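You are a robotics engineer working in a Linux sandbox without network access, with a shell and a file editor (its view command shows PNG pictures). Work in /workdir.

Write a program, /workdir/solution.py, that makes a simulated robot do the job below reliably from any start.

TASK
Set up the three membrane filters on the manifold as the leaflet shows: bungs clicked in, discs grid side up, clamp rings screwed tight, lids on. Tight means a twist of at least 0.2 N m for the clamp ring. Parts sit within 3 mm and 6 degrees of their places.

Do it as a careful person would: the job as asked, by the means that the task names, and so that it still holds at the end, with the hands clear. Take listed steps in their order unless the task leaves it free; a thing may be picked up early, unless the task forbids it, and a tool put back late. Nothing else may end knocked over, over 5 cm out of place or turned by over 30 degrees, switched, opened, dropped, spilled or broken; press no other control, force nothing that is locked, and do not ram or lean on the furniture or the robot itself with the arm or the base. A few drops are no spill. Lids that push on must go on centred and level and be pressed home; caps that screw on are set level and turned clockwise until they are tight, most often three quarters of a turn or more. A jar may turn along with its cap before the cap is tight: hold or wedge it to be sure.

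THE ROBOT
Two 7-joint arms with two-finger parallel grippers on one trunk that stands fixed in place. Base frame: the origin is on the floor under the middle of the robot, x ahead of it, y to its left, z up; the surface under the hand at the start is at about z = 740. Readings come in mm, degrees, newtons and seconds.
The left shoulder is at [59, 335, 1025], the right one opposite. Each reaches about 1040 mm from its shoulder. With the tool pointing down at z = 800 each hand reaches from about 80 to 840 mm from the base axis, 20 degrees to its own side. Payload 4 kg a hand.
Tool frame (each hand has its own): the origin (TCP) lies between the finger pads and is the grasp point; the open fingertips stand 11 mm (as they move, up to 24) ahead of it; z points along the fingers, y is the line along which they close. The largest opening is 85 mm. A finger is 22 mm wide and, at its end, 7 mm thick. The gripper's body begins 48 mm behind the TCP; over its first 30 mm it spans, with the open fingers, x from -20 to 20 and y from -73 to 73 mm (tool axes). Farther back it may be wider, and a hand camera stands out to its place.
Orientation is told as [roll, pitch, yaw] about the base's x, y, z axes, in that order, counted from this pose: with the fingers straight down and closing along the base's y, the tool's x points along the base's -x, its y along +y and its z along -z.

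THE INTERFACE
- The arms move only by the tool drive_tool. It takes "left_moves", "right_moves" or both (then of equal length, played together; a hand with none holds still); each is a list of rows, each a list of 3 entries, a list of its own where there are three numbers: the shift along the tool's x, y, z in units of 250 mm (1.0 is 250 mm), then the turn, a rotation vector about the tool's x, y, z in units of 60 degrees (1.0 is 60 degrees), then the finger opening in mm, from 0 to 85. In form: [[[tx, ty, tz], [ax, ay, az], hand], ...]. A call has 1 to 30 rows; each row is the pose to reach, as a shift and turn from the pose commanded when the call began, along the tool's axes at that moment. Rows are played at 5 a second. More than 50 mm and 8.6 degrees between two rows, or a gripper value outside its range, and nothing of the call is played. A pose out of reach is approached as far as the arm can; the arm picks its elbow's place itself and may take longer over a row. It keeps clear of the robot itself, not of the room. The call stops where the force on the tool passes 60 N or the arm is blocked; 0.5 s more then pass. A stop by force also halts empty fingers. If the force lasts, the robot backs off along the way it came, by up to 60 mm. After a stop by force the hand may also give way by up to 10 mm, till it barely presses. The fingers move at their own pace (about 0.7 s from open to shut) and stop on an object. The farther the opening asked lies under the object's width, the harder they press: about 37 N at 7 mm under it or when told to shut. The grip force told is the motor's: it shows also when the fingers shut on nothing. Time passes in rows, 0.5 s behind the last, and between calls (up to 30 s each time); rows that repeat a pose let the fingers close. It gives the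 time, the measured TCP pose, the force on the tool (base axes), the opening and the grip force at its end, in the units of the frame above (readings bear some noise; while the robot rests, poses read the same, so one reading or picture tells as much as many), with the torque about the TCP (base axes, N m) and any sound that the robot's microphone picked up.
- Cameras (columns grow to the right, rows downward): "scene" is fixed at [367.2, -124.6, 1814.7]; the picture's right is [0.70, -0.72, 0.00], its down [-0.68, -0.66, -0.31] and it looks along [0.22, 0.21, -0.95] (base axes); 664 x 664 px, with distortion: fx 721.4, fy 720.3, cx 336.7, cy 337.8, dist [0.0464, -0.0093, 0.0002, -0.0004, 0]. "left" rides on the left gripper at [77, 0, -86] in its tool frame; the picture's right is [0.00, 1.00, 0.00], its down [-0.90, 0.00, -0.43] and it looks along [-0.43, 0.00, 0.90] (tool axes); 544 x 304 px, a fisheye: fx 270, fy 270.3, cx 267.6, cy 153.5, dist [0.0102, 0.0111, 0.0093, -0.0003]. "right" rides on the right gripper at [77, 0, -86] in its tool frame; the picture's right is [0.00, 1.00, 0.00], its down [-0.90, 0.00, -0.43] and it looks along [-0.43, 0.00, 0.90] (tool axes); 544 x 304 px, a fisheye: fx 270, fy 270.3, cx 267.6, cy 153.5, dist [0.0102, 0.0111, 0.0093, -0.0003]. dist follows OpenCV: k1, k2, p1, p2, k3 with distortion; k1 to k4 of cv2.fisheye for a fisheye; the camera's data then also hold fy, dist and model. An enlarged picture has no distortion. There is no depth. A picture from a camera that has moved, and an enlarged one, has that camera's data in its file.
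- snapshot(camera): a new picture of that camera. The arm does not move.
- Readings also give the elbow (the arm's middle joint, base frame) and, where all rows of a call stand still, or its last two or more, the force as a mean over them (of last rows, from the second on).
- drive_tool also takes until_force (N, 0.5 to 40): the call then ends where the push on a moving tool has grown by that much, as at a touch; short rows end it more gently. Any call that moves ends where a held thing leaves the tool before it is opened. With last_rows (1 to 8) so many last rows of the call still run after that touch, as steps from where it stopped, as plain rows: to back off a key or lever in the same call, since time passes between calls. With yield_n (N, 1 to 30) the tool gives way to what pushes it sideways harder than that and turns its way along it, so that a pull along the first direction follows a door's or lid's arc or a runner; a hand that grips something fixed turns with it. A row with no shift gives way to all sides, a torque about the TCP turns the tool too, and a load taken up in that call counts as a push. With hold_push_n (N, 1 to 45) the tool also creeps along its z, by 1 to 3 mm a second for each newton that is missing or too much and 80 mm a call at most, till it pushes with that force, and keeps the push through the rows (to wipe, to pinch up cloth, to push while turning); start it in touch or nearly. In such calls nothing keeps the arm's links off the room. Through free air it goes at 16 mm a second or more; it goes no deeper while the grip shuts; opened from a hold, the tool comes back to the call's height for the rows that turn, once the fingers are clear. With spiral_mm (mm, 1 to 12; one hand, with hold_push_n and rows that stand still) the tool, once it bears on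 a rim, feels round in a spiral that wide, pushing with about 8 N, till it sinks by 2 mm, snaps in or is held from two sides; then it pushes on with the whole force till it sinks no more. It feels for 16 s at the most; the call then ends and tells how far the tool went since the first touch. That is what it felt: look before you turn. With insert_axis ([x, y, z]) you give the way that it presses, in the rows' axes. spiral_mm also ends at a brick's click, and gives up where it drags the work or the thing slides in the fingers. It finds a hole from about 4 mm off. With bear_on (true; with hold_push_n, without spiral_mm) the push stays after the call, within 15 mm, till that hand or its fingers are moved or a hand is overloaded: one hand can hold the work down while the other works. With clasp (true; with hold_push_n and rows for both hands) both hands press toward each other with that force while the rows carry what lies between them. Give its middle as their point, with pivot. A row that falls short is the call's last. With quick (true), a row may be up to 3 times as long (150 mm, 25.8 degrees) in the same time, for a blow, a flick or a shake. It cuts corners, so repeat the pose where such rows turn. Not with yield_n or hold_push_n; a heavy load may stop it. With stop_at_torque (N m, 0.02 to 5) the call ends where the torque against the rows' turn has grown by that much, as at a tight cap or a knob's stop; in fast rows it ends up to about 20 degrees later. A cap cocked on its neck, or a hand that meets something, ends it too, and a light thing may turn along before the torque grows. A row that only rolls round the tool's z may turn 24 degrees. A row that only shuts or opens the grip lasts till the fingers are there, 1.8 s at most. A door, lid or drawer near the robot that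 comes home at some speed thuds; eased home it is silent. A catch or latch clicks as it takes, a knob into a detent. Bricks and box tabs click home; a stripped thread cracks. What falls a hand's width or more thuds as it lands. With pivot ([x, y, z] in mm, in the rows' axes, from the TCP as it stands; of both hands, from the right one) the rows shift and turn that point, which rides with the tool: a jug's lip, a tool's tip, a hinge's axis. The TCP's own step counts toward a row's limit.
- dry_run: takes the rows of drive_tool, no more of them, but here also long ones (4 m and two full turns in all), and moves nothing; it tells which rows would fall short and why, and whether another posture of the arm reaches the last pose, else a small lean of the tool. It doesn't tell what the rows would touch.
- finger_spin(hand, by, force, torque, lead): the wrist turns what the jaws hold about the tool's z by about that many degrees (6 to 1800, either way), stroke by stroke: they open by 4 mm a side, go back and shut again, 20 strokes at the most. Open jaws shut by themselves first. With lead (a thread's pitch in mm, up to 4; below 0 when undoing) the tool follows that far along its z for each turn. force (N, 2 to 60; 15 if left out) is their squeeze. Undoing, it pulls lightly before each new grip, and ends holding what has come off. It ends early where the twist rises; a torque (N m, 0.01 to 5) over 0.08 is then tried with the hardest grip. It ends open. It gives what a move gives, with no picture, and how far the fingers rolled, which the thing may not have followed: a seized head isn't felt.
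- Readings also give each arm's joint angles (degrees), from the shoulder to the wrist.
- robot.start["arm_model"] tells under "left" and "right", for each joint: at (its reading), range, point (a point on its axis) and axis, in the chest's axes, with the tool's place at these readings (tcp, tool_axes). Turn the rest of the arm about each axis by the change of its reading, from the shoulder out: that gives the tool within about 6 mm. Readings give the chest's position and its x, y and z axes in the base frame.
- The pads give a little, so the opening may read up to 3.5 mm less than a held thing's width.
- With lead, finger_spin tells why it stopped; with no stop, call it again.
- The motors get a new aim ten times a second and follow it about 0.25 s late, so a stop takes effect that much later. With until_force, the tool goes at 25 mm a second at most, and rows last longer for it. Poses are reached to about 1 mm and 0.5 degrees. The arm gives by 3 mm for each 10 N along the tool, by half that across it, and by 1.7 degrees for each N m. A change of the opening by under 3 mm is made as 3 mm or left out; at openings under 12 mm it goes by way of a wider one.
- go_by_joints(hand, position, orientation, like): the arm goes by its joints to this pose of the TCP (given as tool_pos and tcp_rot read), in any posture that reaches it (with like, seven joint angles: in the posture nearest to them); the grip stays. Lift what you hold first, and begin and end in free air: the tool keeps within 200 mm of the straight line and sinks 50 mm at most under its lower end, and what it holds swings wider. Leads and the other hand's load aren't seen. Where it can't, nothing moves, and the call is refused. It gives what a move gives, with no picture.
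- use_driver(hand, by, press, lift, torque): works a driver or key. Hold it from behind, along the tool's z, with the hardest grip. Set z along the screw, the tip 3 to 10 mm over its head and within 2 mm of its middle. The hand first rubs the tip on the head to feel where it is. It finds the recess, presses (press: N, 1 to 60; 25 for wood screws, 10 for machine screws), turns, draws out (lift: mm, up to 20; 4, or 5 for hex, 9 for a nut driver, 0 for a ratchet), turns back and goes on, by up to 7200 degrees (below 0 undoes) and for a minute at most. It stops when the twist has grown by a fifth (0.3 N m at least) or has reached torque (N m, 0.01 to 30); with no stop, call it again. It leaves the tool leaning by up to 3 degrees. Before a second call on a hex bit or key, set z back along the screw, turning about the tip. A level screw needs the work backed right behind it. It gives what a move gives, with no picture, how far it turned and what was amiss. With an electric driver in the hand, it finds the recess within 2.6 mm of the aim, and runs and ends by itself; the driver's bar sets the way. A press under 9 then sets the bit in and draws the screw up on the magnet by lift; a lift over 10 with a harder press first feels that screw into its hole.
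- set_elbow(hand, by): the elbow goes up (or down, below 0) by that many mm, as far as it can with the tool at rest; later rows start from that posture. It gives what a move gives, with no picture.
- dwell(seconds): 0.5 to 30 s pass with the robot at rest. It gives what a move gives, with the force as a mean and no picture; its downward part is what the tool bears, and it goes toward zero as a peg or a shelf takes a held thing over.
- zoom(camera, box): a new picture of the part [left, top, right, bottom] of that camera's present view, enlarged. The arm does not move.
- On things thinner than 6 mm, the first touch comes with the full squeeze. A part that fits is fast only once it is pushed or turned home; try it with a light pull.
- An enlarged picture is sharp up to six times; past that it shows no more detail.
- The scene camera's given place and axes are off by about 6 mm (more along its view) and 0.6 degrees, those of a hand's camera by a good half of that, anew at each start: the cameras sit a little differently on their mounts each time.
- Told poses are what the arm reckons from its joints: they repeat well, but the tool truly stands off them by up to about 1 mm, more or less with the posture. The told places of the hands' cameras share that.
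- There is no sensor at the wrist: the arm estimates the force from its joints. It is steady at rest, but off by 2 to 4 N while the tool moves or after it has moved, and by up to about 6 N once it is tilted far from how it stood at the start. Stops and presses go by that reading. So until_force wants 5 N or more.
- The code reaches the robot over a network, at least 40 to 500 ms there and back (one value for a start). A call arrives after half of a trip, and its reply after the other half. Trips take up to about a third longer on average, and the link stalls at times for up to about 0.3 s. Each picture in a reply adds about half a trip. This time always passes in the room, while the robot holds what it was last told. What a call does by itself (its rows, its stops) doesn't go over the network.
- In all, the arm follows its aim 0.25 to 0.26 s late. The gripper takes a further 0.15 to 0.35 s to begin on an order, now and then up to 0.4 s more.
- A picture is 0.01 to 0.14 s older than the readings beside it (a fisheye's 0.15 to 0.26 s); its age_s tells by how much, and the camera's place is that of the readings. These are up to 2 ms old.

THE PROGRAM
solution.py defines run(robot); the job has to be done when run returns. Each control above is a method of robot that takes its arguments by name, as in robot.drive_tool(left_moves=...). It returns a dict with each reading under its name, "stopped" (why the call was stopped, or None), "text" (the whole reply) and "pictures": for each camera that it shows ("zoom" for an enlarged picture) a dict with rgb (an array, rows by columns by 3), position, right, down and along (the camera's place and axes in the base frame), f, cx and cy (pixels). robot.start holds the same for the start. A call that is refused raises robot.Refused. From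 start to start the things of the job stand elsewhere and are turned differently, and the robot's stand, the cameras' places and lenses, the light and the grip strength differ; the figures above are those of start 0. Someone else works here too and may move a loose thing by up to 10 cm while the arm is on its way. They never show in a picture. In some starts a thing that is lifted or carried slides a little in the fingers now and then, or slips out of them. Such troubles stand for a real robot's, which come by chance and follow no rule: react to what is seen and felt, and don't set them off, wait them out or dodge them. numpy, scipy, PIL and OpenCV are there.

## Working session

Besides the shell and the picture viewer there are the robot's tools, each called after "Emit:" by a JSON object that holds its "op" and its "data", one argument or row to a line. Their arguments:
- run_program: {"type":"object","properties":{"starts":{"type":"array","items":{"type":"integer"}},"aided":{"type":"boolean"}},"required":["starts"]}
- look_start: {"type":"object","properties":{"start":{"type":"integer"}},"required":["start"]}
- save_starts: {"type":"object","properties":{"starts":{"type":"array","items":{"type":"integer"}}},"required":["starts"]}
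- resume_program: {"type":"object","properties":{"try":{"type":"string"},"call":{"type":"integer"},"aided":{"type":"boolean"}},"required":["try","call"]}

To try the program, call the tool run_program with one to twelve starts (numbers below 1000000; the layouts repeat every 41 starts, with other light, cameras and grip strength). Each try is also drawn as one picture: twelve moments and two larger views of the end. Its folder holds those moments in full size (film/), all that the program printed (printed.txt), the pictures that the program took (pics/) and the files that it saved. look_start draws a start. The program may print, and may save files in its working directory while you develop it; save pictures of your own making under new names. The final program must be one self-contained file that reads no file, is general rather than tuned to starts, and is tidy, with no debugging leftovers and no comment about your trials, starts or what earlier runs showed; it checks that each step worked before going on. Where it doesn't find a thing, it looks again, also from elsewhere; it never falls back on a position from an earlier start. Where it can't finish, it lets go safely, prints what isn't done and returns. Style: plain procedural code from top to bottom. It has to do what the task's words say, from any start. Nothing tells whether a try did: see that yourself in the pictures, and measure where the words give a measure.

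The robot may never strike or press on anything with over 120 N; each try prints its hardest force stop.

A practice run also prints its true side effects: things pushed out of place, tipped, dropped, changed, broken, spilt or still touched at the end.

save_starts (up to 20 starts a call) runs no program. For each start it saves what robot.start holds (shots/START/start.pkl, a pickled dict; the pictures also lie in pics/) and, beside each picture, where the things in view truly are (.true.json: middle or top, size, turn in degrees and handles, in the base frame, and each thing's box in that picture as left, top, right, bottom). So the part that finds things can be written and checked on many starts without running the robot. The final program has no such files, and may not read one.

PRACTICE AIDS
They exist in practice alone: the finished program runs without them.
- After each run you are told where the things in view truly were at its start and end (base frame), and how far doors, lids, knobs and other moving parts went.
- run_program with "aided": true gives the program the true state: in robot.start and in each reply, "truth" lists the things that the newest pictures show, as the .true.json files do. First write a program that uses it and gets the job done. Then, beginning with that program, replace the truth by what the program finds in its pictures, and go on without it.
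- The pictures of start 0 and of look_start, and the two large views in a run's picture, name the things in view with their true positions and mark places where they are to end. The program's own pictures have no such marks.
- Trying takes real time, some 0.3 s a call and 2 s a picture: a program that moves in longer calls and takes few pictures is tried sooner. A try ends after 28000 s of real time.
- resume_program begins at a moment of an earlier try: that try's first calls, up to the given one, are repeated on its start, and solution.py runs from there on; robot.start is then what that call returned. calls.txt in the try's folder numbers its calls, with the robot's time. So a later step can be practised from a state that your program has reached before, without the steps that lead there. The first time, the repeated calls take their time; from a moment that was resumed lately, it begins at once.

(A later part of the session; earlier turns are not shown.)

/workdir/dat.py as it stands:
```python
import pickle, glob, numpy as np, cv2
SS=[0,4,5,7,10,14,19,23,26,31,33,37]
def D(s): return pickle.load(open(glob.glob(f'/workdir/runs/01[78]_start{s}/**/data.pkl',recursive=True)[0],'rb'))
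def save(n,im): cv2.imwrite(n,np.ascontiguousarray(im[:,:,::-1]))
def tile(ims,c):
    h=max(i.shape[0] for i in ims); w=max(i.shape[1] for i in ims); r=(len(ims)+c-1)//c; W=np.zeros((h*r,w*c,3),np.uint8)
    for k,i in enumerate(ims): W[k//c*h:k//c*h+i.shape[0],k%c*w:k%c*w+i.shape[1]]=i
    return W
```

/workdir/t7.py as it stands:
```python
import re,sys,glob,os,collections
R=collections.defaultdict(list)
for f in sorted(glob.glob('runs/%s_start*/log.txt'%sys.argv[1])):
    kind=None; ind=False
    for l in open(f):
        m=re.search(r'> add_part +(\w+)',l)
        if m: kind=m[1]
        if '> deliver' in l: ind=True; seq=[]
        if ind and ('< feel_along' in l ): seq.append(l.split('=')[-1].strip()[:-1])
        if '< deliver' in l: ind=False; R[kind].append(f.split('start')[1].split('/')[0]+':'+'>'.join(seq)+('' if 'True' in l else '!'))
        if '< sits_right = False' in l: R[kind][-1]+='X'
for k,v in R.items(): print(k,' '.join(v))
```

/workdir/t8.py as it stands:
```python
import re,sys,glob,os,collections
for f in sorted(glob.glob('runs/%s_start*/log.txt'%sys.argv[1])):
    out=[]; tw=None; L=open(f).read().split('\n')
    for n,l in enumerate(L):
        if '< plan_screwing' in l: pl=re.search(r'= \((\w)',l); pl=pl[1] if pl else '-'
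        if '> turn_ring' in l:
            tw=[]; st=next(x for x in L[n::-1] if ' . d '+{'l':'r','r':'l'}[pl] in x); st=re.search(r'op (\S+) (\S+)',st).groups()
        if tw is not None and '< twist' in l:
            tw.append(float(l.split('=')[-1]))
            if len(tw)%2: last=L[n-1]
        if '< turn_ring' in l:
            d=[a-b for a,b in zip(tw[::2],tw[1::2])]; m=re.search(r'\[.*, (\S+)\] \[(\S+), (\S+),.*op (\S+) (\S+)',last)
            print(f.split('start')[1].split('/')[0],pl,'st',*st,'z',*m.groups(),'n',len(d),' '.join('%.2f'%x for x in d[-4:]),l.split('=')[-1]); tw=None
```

```bash
cd /workdir; python t7.py 026; python t8.py 026; cat ov.sh; ./ov.sh 026_start26 | head -90
```

```text
bung 0:1.6 0:1.7 0:1.1 10:0.6 10:1.7 10:2.1 13:10.3>8.1>10.0>9.1>7.6>7.8>6.1>14.7>13.9>11.4>12.2>12.2>10.2>11.2>7.3>1.3 13:2.7 13:1.2 14:2.0 14:10.8>-0.2 14:2.5 15:2.3 15:1.6 15:1.3X 16:1.5 16:1.1 16:1.0 17:1.5 17:1.4 17:1.6 26:1.9 26:10.3>9.3>8.6>8.3>7.3>8.2>7.4>13.2>13.2>12.0>11.8>12.1>11.1>11.8>9.8>10.8>8.9>11.0>8.9>9.8>9.4>2.1 26:10.7>10.1>10.9>12.0>10.0>10.9>10.8>2.1 5:0.7 5:1.8 5:2.0 6:2.2 6:1.7 6:1.3 7:1.3 7:1.1 7:10.2>9.4>8.3>11.4>9.8>10.4>10.8>10.8>11.6>10.2>11.5>9.9>10.4>10.9>1.1 9:1.5 9:1.6 9:1.3
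holder 0:-0.2 0:0.1 0:-0.0 10:0.4 10:-0.1 10:0.1 13:-0.3 13:20.9>-0.1 13:0.0 14:-0.1 14:0.0 14:-0.3 15:-0.1 15:-0.3 15:0.2 16:21.6>0.0 16:-0.1 16:21.3>0.3 17:0.0 17:0.0 17:0.2 26:22.0>0.1X 26:0.7 26:0.2 5:0.1 5:0.2 5:0.1 6:0.2 6:0.2 6:-0.2 7:-0.2 7:-0.4 7:0.2 9:-0.3 9:0.2 9:0.3
disc 0:3.6 0:3.7 0:3.0 10:3.1 10:3.2 10:2.3 13:5.0 13:5.0 13:4.3 14:2.9 14:2.5 14:3.0 15:3.0 15:2.5 15:3.4 16:3.6 16:4.0 16:4.1 17:3.4 17:4.4 17:4.4 26:3.6 26:3.7 26:3.9 5:3.9 5:4.2 5:3.4 6:3.4 6:3.2 6:4.2 7:2.8 7:2.9 7:3.6 9:2.0 9:2.0 9:3.4
funnel 0:-0.4 0:-0.6 0:-0.4 10:0.1 10:-0.0 10:0.1X 13:-0.5 13:0.0 13:-0.7 14:0.2 14:-0.3 14:-0.3 15:0.3 15:0.5 15:-0.2 16:0.1 16:-0.2 16:-0.5 17:-0.5 17:-0.2 17:0.1 26:0.2 26:3.6>0.3 26:-0.4 5:-0.2 5:-0.0 5:0.5 6:0.0 6:0.5 6:0.1 7:-0.2 7:-0.2 7:-0.4 9:-0.2 9:-0.4 9:0.0
ring 0:-0.2 0:-1.0 0:-0.8 10:-0.1 10:-0.1 10:0.4 13:0.2 13:0.3 13:0.3 14:0.2 14:0.4 14:-0.5 15:0.3 15:0.1 15:-0.2 16:-0.0 16:-0.1 16:-0.4 17:0.6 17:0.1 17:0.0 26:-0.2 26:-0.0 26:0.3 5:0.2 5:0.2 5:0.7 6:0.1 6:0.1 6:-0.0 7:-0.2 7:-0.2 7:-0.4 9:0.0 9:-0.3 9:-0.0
lid 0:0.1 0:-0.0 0:-0.3 10:0.2 10:0.2 10:0.0 13:-0.4 13:-0.0 13:-0.5 14:0.0 14:-0.4 14:0.6 15:0.0 15:0.0 15:-0.0 16:0.2 16:0.1 16:0.1 17:0.2 17:0.0 17:0.2 26:0.1 26:0.1 26:0.5 5:-0.1 5:-0.1 5:0.1 6:0.2 6:0.5 6:0.3 7:-0.4 7:-0.5 7:-0.5 9:-0.1 9:0.5 9:0.1
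0 l st 39.1 35.7 z 876.2 0.1 18.1 57.8 32.7 n 18 0.06 -0.01 0.40 1.16  True
0 l st 39.5 36.2 z 878.8 0.1 18.3 57.8 32.0 n 23 0.00 0.04 0.11 1.14  True
0 r st 39.5 36.0 z 876.0 -0.2 18.2 57.4 34.3 n 14 0.03 0.07 0.03 0.77  True
10 l st 39.6 26.1 z 876.7 -0.4 -0.1 58.0 24.5 n 9 0.04 0.07 0.05 0.51  True
10 l st 39.6 28.3 z 877.3 -0.2 -0.1 58.4 24.5 n 10 0.04 0.05 0.41 0.64  True
10 l st 39.6 45.3 z 875.7 0.1 -0.2 58.9 28.7 n 9 0.08 0.10 0.10 1.00  True
13 l st 39.1 41.5 z 877.0 -0.1 0.0 57.6 22.2 n 9 0.01 0.04 0.08 0.95  True
13 l st 39.5 24.8 z 876.3 0.0 -0.2 58.0 21.8 n 9 0.08 0.04 0.04 0.53  True
13 l st 39.5 41.0 z 878.1 -0.2 -0.3 57.6 30.5 n 9 0.06 0.00 0.12 1.34  True
14 l st 39.4 36.5 z 876.0 -0.2 -0.2 57.5 29.3 n 9 0.10 -0.02 0.10 0.90  True
14 l st 39.4 36.6 z 875.7 -0.3 0.0 57.5 29.9 n 9 0.18 0.12 0.05 0.92  True
14 l st 39.4 36.2 z 875.6 0.0 0.1 57.1 28.7 n 9 0.03 0.02 0.02 0.91  True
15 l st 39.6 36.4 z 876.8 0.2 0.3 58.0 32.9 n 9 0.03 0.03 0.03 0.78  True
15 l st 39.2 29.2 z 876.0 -0.1 0.0 57.2 29.2 n 9 0.01 0.08 0.13 0.59  True
15 r st 39.6 34.9 z 876.0 0.0 0.1 57.2 28.2 n 9 0.05 0.01 0.14 0.91  True
16 l st 39.6 26.3 z 876.2 -0.1 -0.2 58.8 27.4 n 9 0.00 0.07 0.01 0.85  True
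16 l st 39.6 26.4 z 876.3 0.1 -0.3 58.4 26.0 n 9 0.13 0.11 0.05 0.58  True
16 r st 39.6 26.4 z 876.7 0.2 0.1 58.8 27.7 n 9 0.06 0.04 0.14 0.73  True
17 l st 39.6 29.4 z 877.5 -0.1 -0.1 58.0 28.8 n 9 0.05 0.07 0.10 0.67  True
17 l st 39.2 25.2 z 876.7 0.3 0.3 57.2 23.1 n 11 0.01 0.01 0.08 0.47  True
17 r st 39.2 30.3 z 877.3 -0.1 0.0 58.8 29.2 n 9 0.04 0.09 0.11 0.64  True
26 l st 39.2 25.6 z 876.4 -0.2 -0.3 57.2 24.8 n 9 0.12 0.13 -0.05 0.87  True
26 l st 39.6 30.6 z 876.8 0.0 0.0 58.4 29.7 n 11 0.02 0.08 0.12 0.61  True
26 r st 39.6 26.1 z 876.0 0.0 -0.1 57.2 24.3 n 10 0.09 0.00 0.34 0.88  True
5 l st 39.3 38.7 z 876.3 -0.1 -0.3 57.1 36.9 n 9 0.06 0.03 0.02 0.65  True
5 l st 39.3 38.9 z 875.9 -0.2 0.3 58.8 25.0 n 9 0.12 0.04 0.00 0.63  True
5 l st 39.3 38.3 z 878.0 -0.1 0.0 57.5 34.3 n 11 0.04 0.12 0.37 1.02  True
6 l st 39.6 25.9 z 877.2 -0.1 0.0 57.6 22.1 n 9 0.06 0.16 0.04 0.63  True
6 l st 39.2 43.4 z 876.4 -0.2 0.2 57.2 41.4 n 9 0.02 -0.05 0.04 0.73  True
6 l st 39.2 43.0 z 877.9 -0.3 0.1 57.6 38.5 n 11 -0.02 0.12 0.11 1.09  True
7 l st 39.2 25.2 z 876.4 -0.1 0.0 58.8 49.9 n 9 0.08 0.08 0.02 0.78  True
7 l st 39.5 25.2 z 877.0 -0.1 0.1 57.0 20.1 n 9 0.20 0.03 0.05 0.67  True
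7 l st 39.2 24.5 z 876.3 0.0 -0.1 57.7 20.9 n 9 -0.01 0.02 0.05 0.66  True
9 l st 39.6 27.9 z 876.2 0.2 0.2 58.0 27.2 n 9 0.08 0.04 -0.02 0.82  True
9 l st 39.6 28.4 z 876.5 0.3 0.3 58.0 25.0 n 9 0.08 0.11 0.01 0.79  True
9 l st 39.1 27.2 z 876.6 -0.2 -0.1 58.0 24.4 n 9 0.04 0.03 0.03 0.54  True
#!/bin/sh
# overview of a try
f=$(find /workdir/runs/$1 -name log.txt | head -1)
grep -E 'add_part|< deliver|sits_right =|click_in =|screw_ring =|turn_ring =|hand_over =|put_back =|> survey|pick_up =|REFUSED|heard|Error' $f | awk '{ $2=""; print }' | sed -E 's/ +/ /g; s/stack\[[^]]*\]//; s/\. . .*(heard.*)/\1/; s/[<>] //; s/ = /=/' | cut -c1-60 | tr '\n' ';' | sed -E 's/;([0-9]+ add_part [a-z]+)/\n\1/g'; echo
2 survey_room;77 survey_room
96 add_part bung ;109 pick_up=(left,0);120 deliver=True;123 sits_right=True;123 add_part=None;132 heard: snap;133 click_in=True
133 add_part bung ;146 pick_up=(left,0);275 deliver=True;278 sits_right=True;278 add_part=None;289 heard: snap;290 click_in=True
290 add_part bung ;304 pick_up=(left,0);353 deliver=True;356 sits_right=True;356 add_part=None;364 heard: snap;365 click_in=True
365 add_part holder ;377 pick_up=(left,0);392 deliver=True;395 sits_right=True;395 add_part=None
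395 add_part holder ;408 pick_up=(left,0);409 put_back=None;409 survey;435 sits_right=False;450 pick_up=(left,0);463 deliver=True;466 sits_right=True;466 add_part=None
466 add_part holder ;480 pick_up=(left,0);494 deliver=True;497 sits_right=True;497 add_part=None
497 add_part disc ;511 pick_up=(left,0);522 deliver=True;525 sits_right=True;525 add_part=None
525 add_part disc ;538 pick_up=(left,0);550 deliver=True;553 sits_right=True;553 add_part=None
553 add_part disc ;567 pick_up=(left,0);580 deliver=True;583 sits_right=True;583 add_part=None
583 add_part funnel ;598 pick_up=(right,0);609 deliver=True;612 sits_right=True;612 add_part=None
612 add_part funnel ;627 pick_up=(right,0);649 deliver=True;652 sits_right=True;652 add_part=None
652 add_part funnel ;666 pick_up=(right,0);677 deliver=True;680 sits_right=True;680 add_part=None
680 add_part ring ;695 pick_up=(right,0);706 deliver=True;709 sits_right=True;709 add_part=None;762 turn_ring=True;775 screw_ring=True
775 add_part ring ;788 pick_up=(left,0);800 deliver=True;803 sits_right=True;803 add_part=None;865 turn_ring=True;879 screw_ring=True
879 add_part ring ;893 pick_up=(left,0);905 deliver=True;908 sits_right=True;908 add_part=None;963 turn_ring=True;975 screw_ring=True
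975 add_part lid ;990 pick_up=(left,0);1002 deliver=True;1005 sits_right=True;1005 add_part=None
1005 add_part lid ;1021 pick_up=(right,0);1033 deliver=True;1036 sits_right=True;1036 add_part=None
1036 add_part lid ;1051 pick_up=(left,0);1064 deliver=True;1067 sits_right=True;1067 add_part=None;
```

View /workdir/runs/026_start26/film.png

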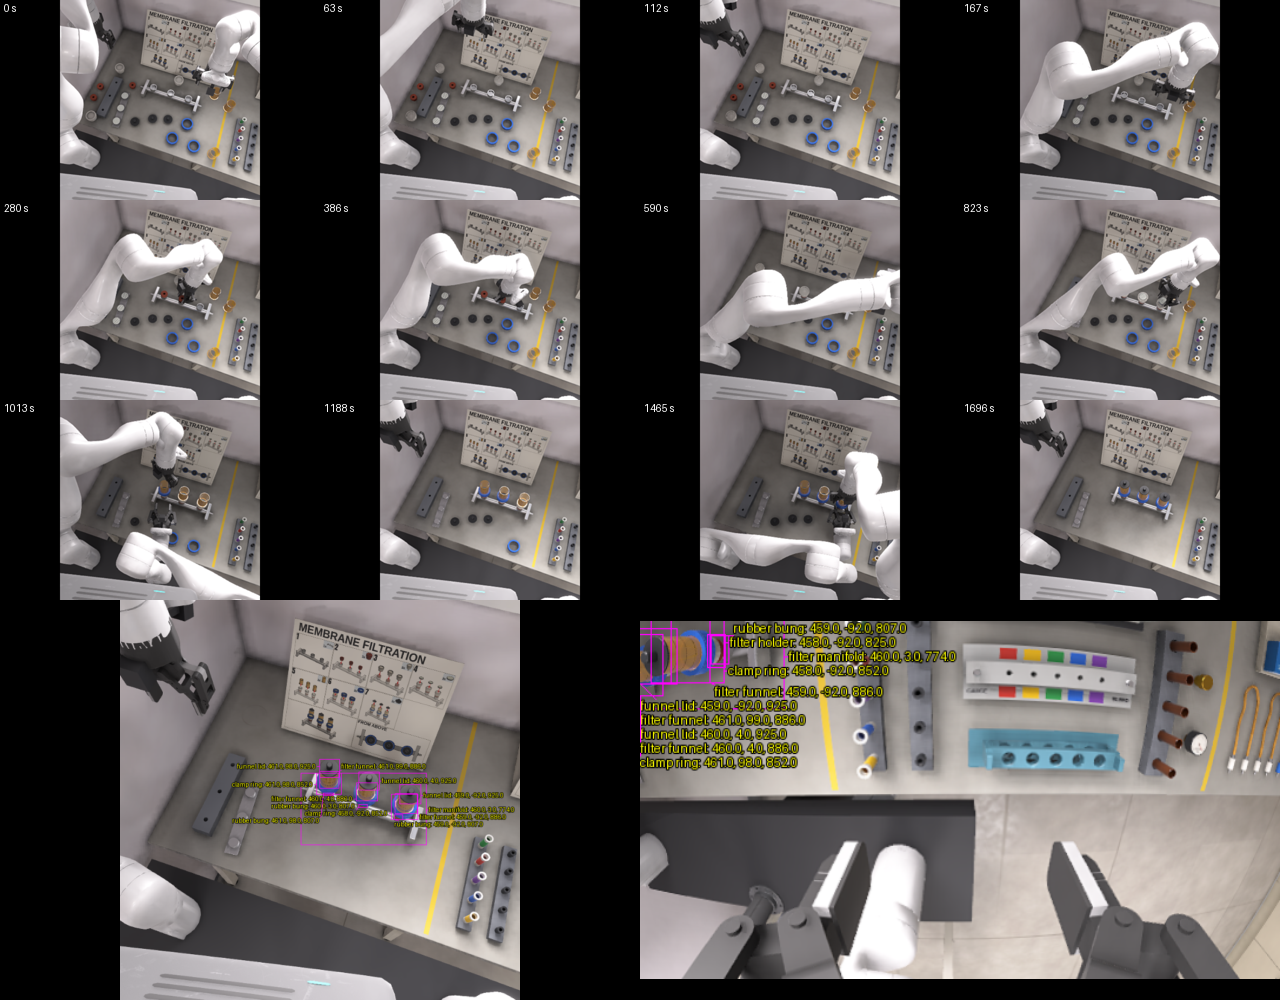

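```bash
cd /workdir; cat lg.sh; W=190 ./lg.sh 026_start26 146 280 'grep -v -E "drive|\. [dg] "' | head -90
```

```text
#!/bin/sh
# lg.sh try from to [grep -v pattern]
f=$(find /workdir/runs/$1 -name log.txt | head -1)
awk -v a=$2 -v b=$3 '$1+0>=a && $1+0<=b && $1 ~ /^[0-9]+$/' $f | grep -vE "${4:-zzzz}" | sed -E 's/^ *([0-9]+) +[0-9.]+ +/\1 /; s/\{\} //; s/stopped in row/row/; s/: the force on the tool changed by as much as was asked/ touch/; s/ q3 [-0-9.]+//; s/, /,/g; s/  +/ /g; s/ sc[0-9.]+//g' | cut -c1-${W:-190}
146 . d l [415.1,446.8,857.4] [0.0,-14.1,134.8] F [-0.9,0.8,2.5] op 32.8 14.1 
146 < pick_up = (left,0)
146 > deliver left stack[460.0 4.0 0.0]
147 . g l [501.5,248.6,897.7] [-1.5,-13.7,137.1] F [0.9,0.6,-0.8] op 32.8 13.9 
148 . g l [452.2,10.5,948.3] [-0.2,-14.1,135.1] F [-0.3,2.3,1.0] op 32.8 13.3 
149 . d l [452.8,10.5,878.5] [-0.2,-14.1,135.2] F [0.2,1.8,0.5] op 32.8 13.4 
149 < travel left [39.7 45.4 0.0 71.3 1.3 77.2 4.7] = True
150 . d l [452.6,10.7,878.5] [-0.2,-14.1,135.2] F [0.6,2.4,-0.2] op 32.8 13.8 
151 < locate bung@[452.7 10.8 836.2]^[-0.0 -0.2] 5 4 = bung@[451.7 11.5 835.1]^[0.7 -0.7] sh0.63 #22
151 < locate bung@[452.7 10.8 836.2]^[-0.0 -0.2] 14 30 ([-0.7 -0.7 -0.0]) = bung@[451.7 11.5 835.1]^[0.7 -0.7] sh0.63 #23
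151 < measure_load left = 0.97
152 < locate socket@[460.0 4.0 788.0]^[0.0 0.0] 8 0.50 = socket@[459.0 3.9 788.2]^[0.1 -0.1] sh0.67 #24
152 < measure_stack left socket stack[459.1 3.9 0.0] = True
153 . d l [458.7,4.0,868.0] [-0.3,-13.0,135.2] F [0.0,1.6,-0.2] op 32.8 13.4 
153 > feel_in left [458.8 4.2 836.5] 14.00
154 . d l [458.9,4.2,855.0] [-0.3,-13.1,135.2] F [-1.3,0.1,2.9] op 32.8 14.0 
155 . d l [459.0,4.5,847.2] [-0.3,-13.1,135.2] F [0.6,2.0,0.6] op 32.8 13.3 TOUCH
156 . d l [458.6,4.6,846.8] [-0.3,-13.0,135.2] F [-0.5,3.0,-0.1] op 32.8 13.9 TOUCH
156 < feel_along left [458.8 4.2 836.5] [-0.0 -0.0 -1.0] (18.00,-4) 6 = 10.31
157 . d l [458.5,4.1,851.2] [-0.3,-13.0,135.2] F [-2.3,1.7,0.2] op 32.8 13.9 
158 . d l [457.5,3.8,850.7] [-0.3,-13.1,135.2] F [-1.0,1.7,0.4] op 32.8 13.5 
159 . d l [457.3,4.3,846.0] [-0.3,-13.1,135.2] F [-2.1,1.1,0.8] op 32.8 13.9 TOUCH
160 . d l [457.2,4.2,845.8] [-0.3,-13.0,135.1] F [-2.2,0.5,0.7] op 32.8 13.9 TOUCH
160 < feel_along left [457.8 4.2 836.5] [-0.0 -0.0 -1.0] (14.31,-4) 6 = 9.31
161 . d l [457.7,4.4,850.0] [-0.3,-13.0,135.2] F [-0.6,0.1,0.7] op 32.8 13.2 
162 . d l [459.2,4.7,850.4] [-0.3,-13.0,135.2] F [0.4,0.4,1.0] op 32.8 13.0 
163 . d l [458.8,5.0,845.5] [-0.2,-13.1,135.2] F [-1.3,0.9,0.9] op 32.8 13.1 TOUCH
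164 . d l [458.9,5.0,845.1] [-0.3,-13.0,135.2] F [-0.6,-0.4,2.0] op 32.8 13.2 TOUCH
164 < feel_along left [459.3 5.1 836.5] [-0.0 -0.0 -1.0] (13.31,-4) 6 = 8.61
165 . d l [459.3,5.6,849.4] [-0.3,-13.0,135.2] F [2.4,0.5,1.5] op 32.8 12.8 
166 . d l [459.2,3.4,849.2] [-0.3,-13.0,135.2] F [-1.0,-0.1,0.6] op 32.8 13.3 
167 . d l [459.0,4.0,844.8] [-0.3,-13.1,135.2] F [-0.9,0.2,3.8] op 32.8 12.9 TOUCH
168 . d l [459.1,3.9,844.8] [-0.3,-13.0,135.2] F [-1.1,0.1,3.6] op 32.8 13.6 TOUCH
168 < feel_along left [459.3 3.4 836.5] [-0.0 -0.0 -1.0] (12.61,-4) 6 = 8.31
169 . d l [459.3,3.3,848.6] [-0.3,-13.0,135.2] F [-1.2,0.7,-0.1] op 32.8 13.2 
170 . d l [458.7,5.4,848.9] [-0.3,-13.0,135.2] F [0.7,0.0,-0.2] op 32.8 13.4 
171 . d l [458.3,4.9,843.9] [-0.3,-13.1,135.2] F [-1.5,0.5,1.6] op 32.8 12.6 TOUCH
172 . d l [458.2,4.9,843.8] [-0.3,-13.1,135.2] F [-1.5,0.6,2.2] op 32.8 12.5 TOUCH
172 < feel_along left [458.3 5.1 836.5] [-0.0 -0.0 -1.0] (12.31,-4) 6 = 7.31
173 . d l [458.1,5.3,847.5] [-0.3,-13.0,135.2] F [-1.8,-1.0,1.7] op 32.8 12.5 
174 . d l [459.8,4.5,847.8] [-0.3,-13.1,135.2] F [-0.3,-0.2,1.9] op 32.8 12.4 
175 . d l [459.2,4.3,844.6] [-0.3,-13.1,135.2] F [-0.8,1.4,3.3] op 32.8 12.6 TOUCH
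176 . d l [459.3,4.2,844.7] [-0.3,-13.1,135.2] F [-0.4,0.7,3.6] op 32.8 13.6 TOUCH
176 < feel_along left [459.8 4.2 836.5] [-0.0 -0.0 -1.0] (11.31,-4) 6 = 8.21
177 . d l [460.1,4.7,849.1] [-0.3,-13.0,135.2] F [-0.2,-0.4,1.8] op 32.8 13.5 
178 . d l [458.5,2.8,849.2] [-0.3,-13.0,135.2] F [0.2,1.9,0.1] op 32.8 13.3 
179 . d l [458.3,4.3,843.8] [-0.3,-13.1,135.2] F [-0.4,1.6,0.9] op 32.8 13.0 TOUCH
180 . d l [458.4,4.2,843.9] [-0.3,-13.0,135.2] F [0.0,1.5,0.7] op 32.8 12.6 TOUCH
180 < feel_along left [458.3 3.4 836.5] [-0.0 -0.0 -1.0] (12.21,-4) 6 = 7.41
181 . d l [458.3,3.6,847.7] [-0.3,-13.0,135.2] F [0.4,2.6,1.0] op 32.8 12.7 
181 < feel_in = False
182 . d l [459.1,4.2,879.2] [-0.3,-13.0,135.2] F [0.2,1.1,-0.8] op 32.8 13.2 
183 . g l [450.4,11.9,879.1] [-0.3,-13.0,135.7] F [1.1,0.7,-0.6] op 32.8 13.0 
183 < travel left [39.7 44.5 0.0 72.9 1.2 75.6 4.2] = True
184 . d l [450.5,11.8,878.9] [-0.3,-13.0,135.7] F [1.2,0.6,-0.7] op 32.8 13.1 
185 < locate bung@[450.8 11.5 836.6]^[-0.2 -0.0] 5 4 = None #25
185 < locate bung@[450.8 11.5 836.6]^[-0.2 -0.0] 14 30 ([-0.7 -0.7 -0.0]) = bung@[455.2 8.7 840.0]^[-17.3 12.4] sh0.55 #26
185 < measure_load left = 21.51
186 . g l [465.1,5.3,908.4] [3.4,-34.0,-171.1] F [-1.1,-1.5,0.3] op 32.4 13.1 
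187 . d l [464.6,5.5,872.6] [3.4,-34.1,-171.2] F [-3.1,-0.4,-0.9] op 32.8 13.1 
187 < travel left [25.8 56.5 0.0 57.6 -21.7 93.0 -31.7] = True
188 . d l [464.7,5.4,873.0] [3.4,-34.0,-171.2] F [-3.3,-0.3,-0.9] op 32.8 12.8 
189 < locate bung@[458.9 3.4 835.7]^[-0.1 -0.0] 5 4 = bung@[455.7 3.0 834.5]^[-0.2 -0.3] sh0.62 #27
189 < locate bung@[458.9 3.4 835.7]^[-0.1 -0.0] 14 30 ([0.2 -1.0 0.0]) = bung@[455.7 3.0 834.5]^[-0.2 -0.3] sh0.62 #28
189 < measure_load left = 0.33
190 < locate socket@[459.1 3.9 788.0]^[0.0 0.0] 8 0.50 = socket@[458.3 3.1 788.1]^[0.0 0.1] sh0.87 #29
190 < measure_stack left socket stack[458.4 3.2 0.0] = True
191 . d l [464.1,4.6,863.0] [3.4,-34.0,-171.2] F [-0.1,1.0,1.7] op 32.8 12.6 
191 > feel_in left [464.3 5.1 831.0] 14.00
192 . d l [464.2,4.8,848.7] [3.4,-34.0,-171.2] F [-1.4,-1.2,2.8] op 32.8 13.0 
193 . d l [464.9,5.1,844.8] [3.4,-34.0,-171.2] F [0.5,1.4,2.8] op 32.4 12.5 TOUCH
194 . d l [464.0,4.9,844.2] [3.4,-34.1,-171.2] F [-1.6,-0.2,1.1] op 32.4 12.7 TOUCH
194 < feel_along left [464.3 5.1 831.0] [-0.0 -0.0 -1.0] (18.00,-4) 6 = 13.22
195 . d l [464.1,4.8,849.0] [3.4,-34.0,-171.2] F [-1.4,-1.5,1.8] op 32.4 11.9 
196 . d l [462.7,5.5,848.8] [3.4,-34.0,-171.2] F [-1.6,-1.6,0.9] op 32.4 12.0 
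197 . d l [463.0,5.3,844.4] [3.3,-34.1,-171.2] F [-1.4,0.4,1.3] op 32.0 11.7 TOUCH
198 . d l [463.3,5.2,844.2] [3.4,-34.0,-171.2] F [-2.9,-0.7,1.1] op 32.0 12.2 TOUCH
198 < feel_along left [463.3 5.1 831.0] [-0.0 -0.0 -1.0] (17.22,-4) 6 = 13.22
199 . d l [463.0,5.3,847.8] [3.4,-34.0,-171.2] F [-1.6,-1.2,2.1] op 32.0 12.5 
200 . d l [464.6,6.8,847.8] [3.4,-34.0,-171.2] F [-1.7,-0.3,0.8] op 32.0 11.9 
201 . d l [466.0,6.1,843.1] [3.4,-34.0,-171.2] F [-3.2,-1.1,2.0] op 32.4 12.7 TOUCH
202 . d l [465.2,6.0,843.0] [3.6,-33.9,-171.3] F [-1.9,-0.2,2.1] op 32.4 12.0 TOUCH
202 < feel_along left [464.8 5.9 831.0] [-0.0 -0.0 -1.0] (17.22,-4) 6 = 12.02
203 . d l [464.4,5.9,847.2] [3.7,-34.3,-171.4] F [-1.8,-1.2,0.0] op 32.4 12.0 
204 . d l [465.2,4.9,847.4] [3.7,-34.4,-171.4] F [-1.3,-0.1,0.0] op 32.4 12.4 
205 . d l [465.1,5.3,842.8] [3.7,-34.4,-171.4] F [-1.2,1.0,0.5] op 32.4 12.0 TOUCH
206 . d l [465.0,5.1,842.8] [3.7,-34.4,-171.4] F [-1.6,-0.6,0.1] op 32.4 12.1 TOUCH
206 < feel_along left [464.8 4.2 831.0] [-0.0 -0.0 -1.0] (16.02,-4) 6 = 11.82
207 . d l [465.0,3.9,846.3] [3.7,-34.3,-171.4] F [-0.4,0.6,1.4] op 32.4 12.2 
208 . d l [463.7,6.4,847.1] [3.7,-34.4,-171.4] F [-2.1,0.4,1.1] op 32.4 12.4 
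```

```bash
cd /workdir; for a in "026_start26 208 356" "026_start13 96 330" "026_start7 150 330" "026_start14 120 180"; do echo "== $a"; W=150 ./lg.sh $a '\. [dg] |travel|feel_along|14 30|measure_stack|plan_grasp|> reach|> pick|> fetch|hover|click_in|> sits|< add_part|< fetch|< reach' | grep -vE "locate bung@\[[0-9. -]+ 7[34][0-9]\.[0-9]\]" | head -48; done
```

```text
== 026_start26 208 356
219 < feel_in = False
224 < locate bung@[458.6 3.2 835.8]^[-0.1 0.1] 5 4 = None #30
224 < measure_load left = 25.12
229 < locate bung@[465.2 14.1 835.2]^[0.0 0.0] 5 4 = bung@[463.7 14.3 836.0]^[0.3 -0.1] sh0.62 #32
229 < measure_load left = 0.31
230 < locate socket@[458.4 3.2 788.0]^[0.0 0.0] 8 0.50 = socket@[459.5 4.2 788.2]^[-0.0 -0.1] sh0.72 #34
231 > feel_in left [461.3 6.2 835.1] 14.00
259 < feel_in = False
264 < locate bung@[449.6 13.1 836.2]^[-0.1 -0.1] 5 4 = None #35
264 < measure_load left = 16.10
268 < locate bung@[459.6 3.9 836.8]^[-0.1 0.0] 5 4 = bung@[457.5 3.0 835.4]^[0.0 -0.2] sh0.62 #37
268 < measure_load left = 0.17
269 < locate socket@[459.5 4.2 788.0]^[0.0 0.0] 8 0.50 = socket@[458.6 2.8 788.0]^[0.0 -0.0] sh0.86 #39
270 > feel_in left [459.8 4.0 832.0] 14.00
273 < feel_in = True
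275 < deliver = True
278 < locate bung@[458.6 2.7 794.0]^[0.0 0.0] 4 2 () = bung@[458.9 3.2 795.8]^[0.1 0.0] sh0.68 #40
278 < sits_right = True
290 > add_part bung stack[458.3 -91.0 0.0]
303 < close_on left bung@[344.5 451.3 740.1]^[0.1 -0.1] sh0.67 0 = True
304 < pick_up = (left,0)
304 > deliver left stack[458.3 -91.0 0.0]
309 < locate bung@[450.8 -84.4 835.2]^[0.0 -0.2] 5 4 = bung@[450.2 -84.4 835.3]^[0.5 0.1] sh0.66 #43
309 < measure_load left = 0.54
310 < locate socket@[458.3 -91.0 788.0]^[0.0 0.0] 8 0.50 = socket@[457.4 -91.2 788.1]^[0.0 -0.0] sh0.71 #45
311 > feel_in left [457.7 -91.2 835.6] 14.00
339 < feel_in = False
343 < locate bung@[449.7 -84.3 836.0]^[0.1 -0.1] 5 4 = bung@[452.3 -85.6 838.0]^[-3.4 2.0] sh0.46 #46
343 < measure_load left = 6.01
346 < locate bung@[452.2 -91.0 835.9]^[-0.1 -0.0] 5 4 = bung@[454.2 -91.1 837.4]^[-0.1 0.1] sh0.60 #48
346 < measure_load left = 0.16
347 < locate socket@[457.4 -91.3 788.0]^[0.0 0.0] 8 0.50 = socket@[457.1 -91.4 788.0]^[0.1 -0.0] sh0.75 #50
348 > feel_in left [458.7 -91.4 834.5] 14.00
351 < feel_in = True
353 < deliver = True
356 < locate bung@[457.1 -91.4 794.0]^[0.0 0.0] 4 2 () = bung@[457.0 -91.9 795.7]^[0.1 0.0] sh0.74 #51
356 < sits_right = True
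== 026_start13 96 330
111 < find_manifold list9 = True
111 < find_parts list9 = None 
111 < find_room list9 = None [500.0 706.5 1000.0] [1118.1 0.0 1000.0] [876.8 6.7 825.5] [799.0 -681.0 740.0] [868.0 -714.9 830.2]
111 < survey_room = True
111 > add_part bung stack[637.0 216.0 0.0]
123 < close_on left bung@[536.9 203.3 739.6]^[0.1 -0.1] sh0.70 0 = True
124 < pick_up = (left,0)
124 > deliver left stack[637.0 216.0 0.0]
128 < locate bung@[618.8 220.3 835.1]^[0.2 -0.1] 5 4 = bung@[617.9 221.0 834.2]^[-0.2 -0.2] sh0.69 #19
128 < measure_load left = 0.24
129 < locate socket@[637.0 216.0 788.0]^[0.0 0.0] 8 0.50 = socket@[635.5 214.2 788.0]^[0.0 -0.0] sh0.87 #21
130 > feel_in left [635.9 213.9 834.0] 14.00
158 < feel_in = False
162 < locate bung@[622.9 201.7 836.1]^[-0.0 -0.0] 5 4 = None #22
162 < measure_load left = 24.12
166 < locate bung@[635.0 213.4 836.2]^[-0.1 -0.0] 5 4 = bung@[631.4 209.8 833.7]^[-0.1 -0.1] sh0.72 #24
166 < measure_load left = 0.12
167 < locate socket@[635.5 214.2 788.0]^[0.0 0.0] 8 0.50 = socket@[635.2 213.1 788.0]^[-0.1 -0.1] sh0.88 #26
168 > feel_in left [639.3 217.6 826.3] 14.00
196 < feel_in = False
200 < locate bung@[634.9 213.4 836.3]^[-0.0 0.2] 5 4 = None #27
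200 < measure_load left = 45.94
206 < locate bung@[615.4 192.6 835.0]^[0.2 0.1] 5 4 = bung@[615.6 193.0 834.8]^[1.3 1.4] sh0.76 #29
206 < measure_load left = 1.91
207 < locate socket@[635.1 213.1 788.0]^[0.0 0.0] 8 0.50 = socket@[635.8 214.0 788.0]^[0.0 -0.0] sh0.81 #31
208 > feel_in left [633.1 211.2 829.5] 14.00
215 < feel_in = True
217 < deliver = True
220 < locate bung@[635.8 214.0 794.0]^[0.0 0.0] 4 2 () = bung@[635.8 213.8 794.5]^[0.1 -0.0] sh0.83 #32
220 < sits_right = True
231 > add_part bung stack[637.0 121.0 0.0]
242 < close_on left bung@[548.7 122.3 739.5]^[0.1 -0.3] sh0.70 0 = True
243 < pick_up = (left,0)
243 > deliver left stack[637.0 121.0 0.0]
247 < locate bung@[619.8 124.9 837.7]^[0.0 -0.1] 5 4 = bung@[617.9 125.7 834.8]^[-0.2 0.1] sh0.70 #35
247 < measure_load left = 0.23
248 < locate socket@[637.0 121.0 788.0]^[0.0 0.0] 8 0.50 = socket@[635.6 119.0 787.9]^[-0.0 -0.0] sh0.84 #37
249 > feel_in left [634.7 119.1 832.0] 14.00
252 < feel_in = True
254 < deliver = True
257 < locate bung@[635.6 119.0 794.0]^[0.0 0.0] 4 2 () = bung@[635.4 118.8 795.0]^[-1.4 0.1] sh0.73 #38
257 < sits_right = True
267 > add_part bung stack[637.0 26.0 0.0]
278 < close_on left bung@[398.3 166.0 739.5]^[0.0 -0.2] sh0.68 0 = True
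279 < pick_up = (left,0)
279 > deliver left stack[637.0 26.0 0.0]
283 < locate bung@[621.3 34.6 837.1]^[0.0 -0.2] 5 4 = bung@[620.2 35.5 834.4]^[-0.2 -0.1] sh0.68 #41
283 < measure_load left = 0.22
== 026_start7 150 330
150 < locate bung@[616.5 119.7 836.1]^[0.1 -0.1] 5 4 = bung@[615.2 119.5 835.5]^[0.9 0.2] sh0.69 #22
150 < measure_load left = 0.95
151 < locate socket@[634.0 115.0 788.0]^[0.0 0.0] 8 0.50 = socket@[633.1 115.6 788.0]^[-0.0 -0.0] sh0.79 #24
152 > feel_in left [632.6 115.8 833.4] 14.00
155 < feel_in = True
157 < deliver = True
160 < locate bung@[633.1 115.6 794.0]^[0.0 0.0] 4 2 () = bung@[633.3 115.3 794.9]^[-0.5 -0.2] sh0.78 #25
160 < sits_right = True
171 > add_part bung stack[640.6 20.2 0.0]
184 < close_on left bung@[356.6 435.0 739.7]^[0.1 -0.1] sh0.68 0 = True
185 < pick_up = (left,0)
185 > deliver left stack[640.6 20.2 0.0]
191 < locate bung@[645.2 29.0 835.7]^[0.1 -0.3] 5 4 = bung@[645.9 30.1 835.2]^[-0.1 -1.0] sh0.61 #28
191 < measure_load left = 1.01
192 < locate socket@[640.6 20.2 788.0]^[0.0 0.0] 8 0.50 = socket@[639.9 21.3 788.0]^[0.0 0.0] sh0.71 #30
193 > feel_in left [639.8 21.1 835.8] 14.00
221 < feel_in = False
225 < locate bung@[645.3 30.5 835.4]^[-0.1 -0.1] 5 4 = None #31
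225 < measure_load left = 15.03
225 REFUSED go_by_joints it found no way there; nothing moved
230 < locate bung@[639.5 20.7 836.7]^[0.1 0.4] 5 4 = bung@[640.4 22.6 837.7]^[0.1 0.3] sh0.68 #33
230 < measure_load left = 0.29
231 < locate socket@[639.9 21.3 788.0]^[0.0 0.0] 8 0.50 = socket@[640.4 21.0 788.0]^[0.1 0.2] sh0.68 #35
232 > feel_in left [642.6 25.0 834.0] 14.00
260 < feel_in = False
264 < locate bung@[640.7 21.4 836.4]^[0.1 0.0] 5 4 = None #36
264 < measure_load left = 14.13
264 REFUSED go_by_joints it found no way there; nothing moved
269 < locate bung@[645.1 28.9 835.7]^[-0.4 -0.2] 5 4 = bung@[643.8 26.9 837.8]^[-0.2 -0.1] sh0.53 #38
269 < measure_load left = 0.19
270 < locate socket@[640.5 21.0 788.0]^[0.0 0.0] 8 0.50 = socket@[639.9 21.3 788.0]^[0.0 -0.0] sh0.67 #40
271 > feel_in left [640.1 21.1 833.5] 14.00
275 < feel_in = True
277 < deliver = True
280 < locate bung@[640.0 21.3 794.0]^[0.0 0.0] 4 2 () = bung@[640.2 21.0 795.0]^[0.1 -0.2] sh0.69 #41
280 < sits_right = True
293 > add_part holder stack[626.1 210.4 0.0]
298 < locate holder@[658.0 376.0 742.0]^[0.0 0.0] 14 1 = holder@[658.1 375.5 739.8]^[-0.0 -0.2] sh0.77 #42
301 < locate holder@[658.1 375.5 739.8]^[-0.0 -0.2] sh0.77 6 1 = holder@[658.2 375.4 739.5]^[-0.1 -0.1] sh0.70 #43
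305 < close_on left holder@[658.2 375.4 739.5]^[-0.1 -0.1] sh0.70 0 = True
306 < pick_up = (left,0)
306 > deliver left stack[626.1 210.4 0.0]
310 < locate holder@[599.7 217.4 848.2]^[-0.2 0.0] 5 4 = holder@[598.8 217.5 848.5]^[-0.0 -0.3] sh0.62 #44
310 < measure_load left = 0.27
311 < locate bung@[626.1 210.4 794.0]^[0.0 0.0] 8 0.50 = bung@[625.9 210.4 793.9]^[0.1 -0.0] sh0.81 #46
312 > feel_in left [626.8 210.5 860.3] 24.00
315 < feel_in = True
317 < deliver = True
== 026_start14 120 180
121 < locate bung@[614.0 225.4 836.1]^[0.1 -0.1] 5 4 = bung@[612.3 225.9 834.9]^[0.6 -0.2] sh0.67 #18
121 < measure_load left = 0.64
122 < locate socket@[631.1 220.8 788.0]^[0.0 0.0] 8 0.50 = socket@[630.9 221.5 788.0]^[0.0 0.0] sh0.80 #20
123 > feel_in left [630.0 221.2 833.0] 14.00
126 < feel_in = True
128 < deliver = True
131 < locate bung@[630.9 221.5 794.0]^[0.0 0.0] 4 2 () = bung@[630.8 221.4 795.5]^[-1.3 0.0] sh0.69 #21
131 < sits_right = True
142 > add_part bung stack[646.0 127.0 0.0]
154 < close_on left bung@[491.1 232.5 739.7]^[0.2 -0.1] sh0.71 0 = True
155 < pick_up = (left,0)
155 > deliver left stack[646.0 127.0 0.0]
159 < locate bung@[628.3 131.2 835.6]^[-0.1 0.0] 5 4 = bung@[628.1 131.7 835.1]^[0.5 -0.7] sh0.66 #24
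159 < measure_load left = 0.86
160 < locate socket@[646.0 127.0 788.0]^[0.0 0.0] 8 0.50 = socket@[644.3 127.1 788.0]^[0.0 0.0] sh0.76 #26
161 > feel_in left [644.3 127.2 834.4] 14.00
169 < feel_in = True
171 < deliver = True
174 < locate bung@[644.3 127.2 794.0]^[0.0 0.0] 4 2 () = bung@[644.7 127.0 795.3]^[-1.3 0.1] sh0.72 #27
174 < sits_right = True
```

```bash
cd /workdir; ls shots | head -3; f=$(find shots -name '*.true.json' | head -1); head -c 700 $f; echo; cat exp.py | head -40; cat t5.py; cat lib.py
```

```text
0
1
10
{"time_s": 0.0, "things": [{"name": "filter manifold", "centre": [542.0, 140.0, 774.0], "size": [340.0, 92.0, 68.0], "yaw": -84.0, "tilt": 0, "foot_top_z": [740.0, 808.0], "box": [303, 198, 492, 391]}, {"name": "filter holder", "centre": [285.0, 422.0, 769.0], "size": [50.0, 50.0, 58.0], "yaw": 38.0, "tilt": 0, "foot_top_z": [740.0, 798.0], "box": [115, 211, 153, 249]}, {"name": "membrane disc", "centre": [250.0, 279.0, 758.0], "size": [38.0, 38.0, 6.0], "yaw": -90.0, "tilt": 0, "foot_top_z": [755.0, 761.0], "box": [153, 312, 181, 339]}, {"name": "filter funnel", "centre": [330.0, -200.0, 772.0], "size": [48.0, 48.0, 64.0], "yaw": 3.0, "tilt": 0, "foot_top_z": [740.0, 804.0], "box": [396, 56


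def run(robot):
    st=dict(robot.start); st['pictures']={h:robot.snapshot(camera=h)['pictures'][h] for h in HANDS}
    read_robot(st); out=open('exp.txt','w'); stack={'place':np.array([519.6,104.7,0])}
    asked.update(left=66,right=31)
    def p(*a): print(*a,file=out,flush=True)
    def tq(): return '%.2f(%.2f %.2f)'%(twist('left',stack),now['left_ft_torque'][2],now['right_ft_torque'][2])
    def heard(): return [l for l in now['text'].split('\n') if l.startswith('heard')]
    here,spin=pose('left'); p(here,now['left_tcp_rot'],now['left_opening'],now['right_finger_force'])
    top=np.array([519.6,104.7,880.])
    settle(robot,'left',top,spin)
    for op in (66,62):
        set_fingers(robot,'left',op)
        left=feel_along(robot,'left',top-14*UP,-UP,(0,),6); p('contact',op,pose('left')[0],now['left_wrist_force']); zc=pose('left')[0][2]
        settle(robot,'left',top,spin)
    def stroke(z,op,**k):
        set_fingers(robot,'left',66); at=np.array([519.6,104.7,z]); settle(robot,'left',at,spin)
        set_fingers(robot,'left',op); f=now['left_finger_force']; t0=tq()
        s=follow(robot,'left',[(at,turn(UP,-8.*i)@spin) for i in range(1,9)],**k); t1=tq(); F=now['left_wrist_force']; zz=pose('left')[0][2]; yaw=now['left_tcp_rot'][2]; h=heard()
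        now.update(robot.dwell(seconds=1)); t2=tq()
        set_fingers(robot,'left',66); p(z,op,k,'grip',f,'before',t0,'end',t1,'later',t2,'open',tq(),'F',F,'z',zz,'yaw',yaw,s,h)
    for z in (878.5,877.5,876.5,max(875.5,zc+1),max(874.5,zc+1)):
        stroke(z,53); stroke(z,53,stop_at_torque=0.3)
    stroke(877.5,50); stroke(max(875.5,zc+1),50); stroke(max(875.5,zc+1),53,stop_at_torque=0.5); stroke(max(875.5,zc+1),40); stroke(max(875.5,zc+1),0)
from lib import *
import re,sys,os
for name in sorted(os.path.basename(p) for p in glob.glob('runs/023_start*')):
    d=dev(name); L=open(glob.glob(f'runs/{name}/**/log.txt',recursive=True)[0]).read().split('\n')
    for n,l in enumerate(L):
        if '< measure_load' in l and 'locate {} bung' in L[n-1]:
            i=int(L[n-2].split('#')[-1]); v,a,r=getv(d,i)
            left=next((x.split('=')[-1] for x in L[n:n+14] if 'feel_along' in x),'-')
            if not r or a[0]['axis'][2]<0.995: continue
            P,R=v['tool']; h=unit(R[:,0]*[1,1,0]); y=R[:,1]
            f=lambda p:np.array([(middle(p)-middle(a[0]))@h,(middle(p)-middle(a[0]))@y,(middle(p)-middle(a[0]))[2]])
            lv=locate(v,a[0],4,4,level=True)
            print(name[4:],i,v['hand'][0],'sq%.3f'%v['squash'],'lean%4.0f'%np.degrees(np.arcsin(R[2,0])),'free',f(r),'%.2f'%r['share'],'%.1f'%angle(r['axis'],UP),'lev',f(lv) if lv else None,'%.2f %.1f'%(lv['share'],angle(lv['axis'],UP)) if lv else '','left',left)
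import glob
for f in sorted(glob.glob('/workdir/src/[a-z]_*.py')): exec(compile(open(f).read(),f,'exec'))
from dat import *
np.set_printoptions(suppress=True,linewidth=170,precision=2)
mount.update(left=np.zeros(6),right=np.zeros(6))
def mkview(pic,tool,op=85,hand='left'):
    v=dict(pic); v.update(hand=hand,tool=tool,blocks=finger_blocks(op)); return v
def draw(v,part,col=(0,255,0),im=None):
    im=v['rgb'].copy() if im is None else im
    if part:
        for q in trace(v,part,1.5)[1]: cv2.circle(im,tuple(int(round(a*8)) for a in q),7,col,-1,cv2.LINE_AA,3)
    return im
SURV=[(400,320,0),(400,110,0),(400,-100,0),(450,-100,22),(450,110,22),(450,320,22),(600,320,30),(600,110,30),(600,-100,30)]
def sviews(d,hand='left',z=0): return [mkview(p[z],(np.array([x,y,1040.]),attitude(180,l)),hand=hand) for p,(x,y,l) in zip(d['survey'],SURV)]
def dev(name): return pickle.load(open(glob.glob(f'/workdir/runs/{name}/**/dev.pkl',recursive=True)[0],'rb'))
def getv(d,i):
    v,a,r,m=d['V'][i]; v=dict(v); v['rgb']=cv2.imdecode(v['jpg'],1); mount[v['hand']]=m; return v,a,r
def show(name,ids,cols=4,size=400,out='m1.png',guess=False):
    d=dev(name); ims=[]
    for i in ids:
        v,a,r=getv(d,i); im=draw(v,r)
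        if guess or not r: im=draw(v,a[0],(255,0,255),im)
        im=cv2.resize(im,(size,size),interpolation=cv2.INTER_AREA); cv2.putText(im,f"#{i} {a[0]['kind']} {r['share'] if r else 0:.2f}",(3,14),0,0.5,(255,255,0),1); ims.append(im)
    save(out,tile(ims,cols))
```

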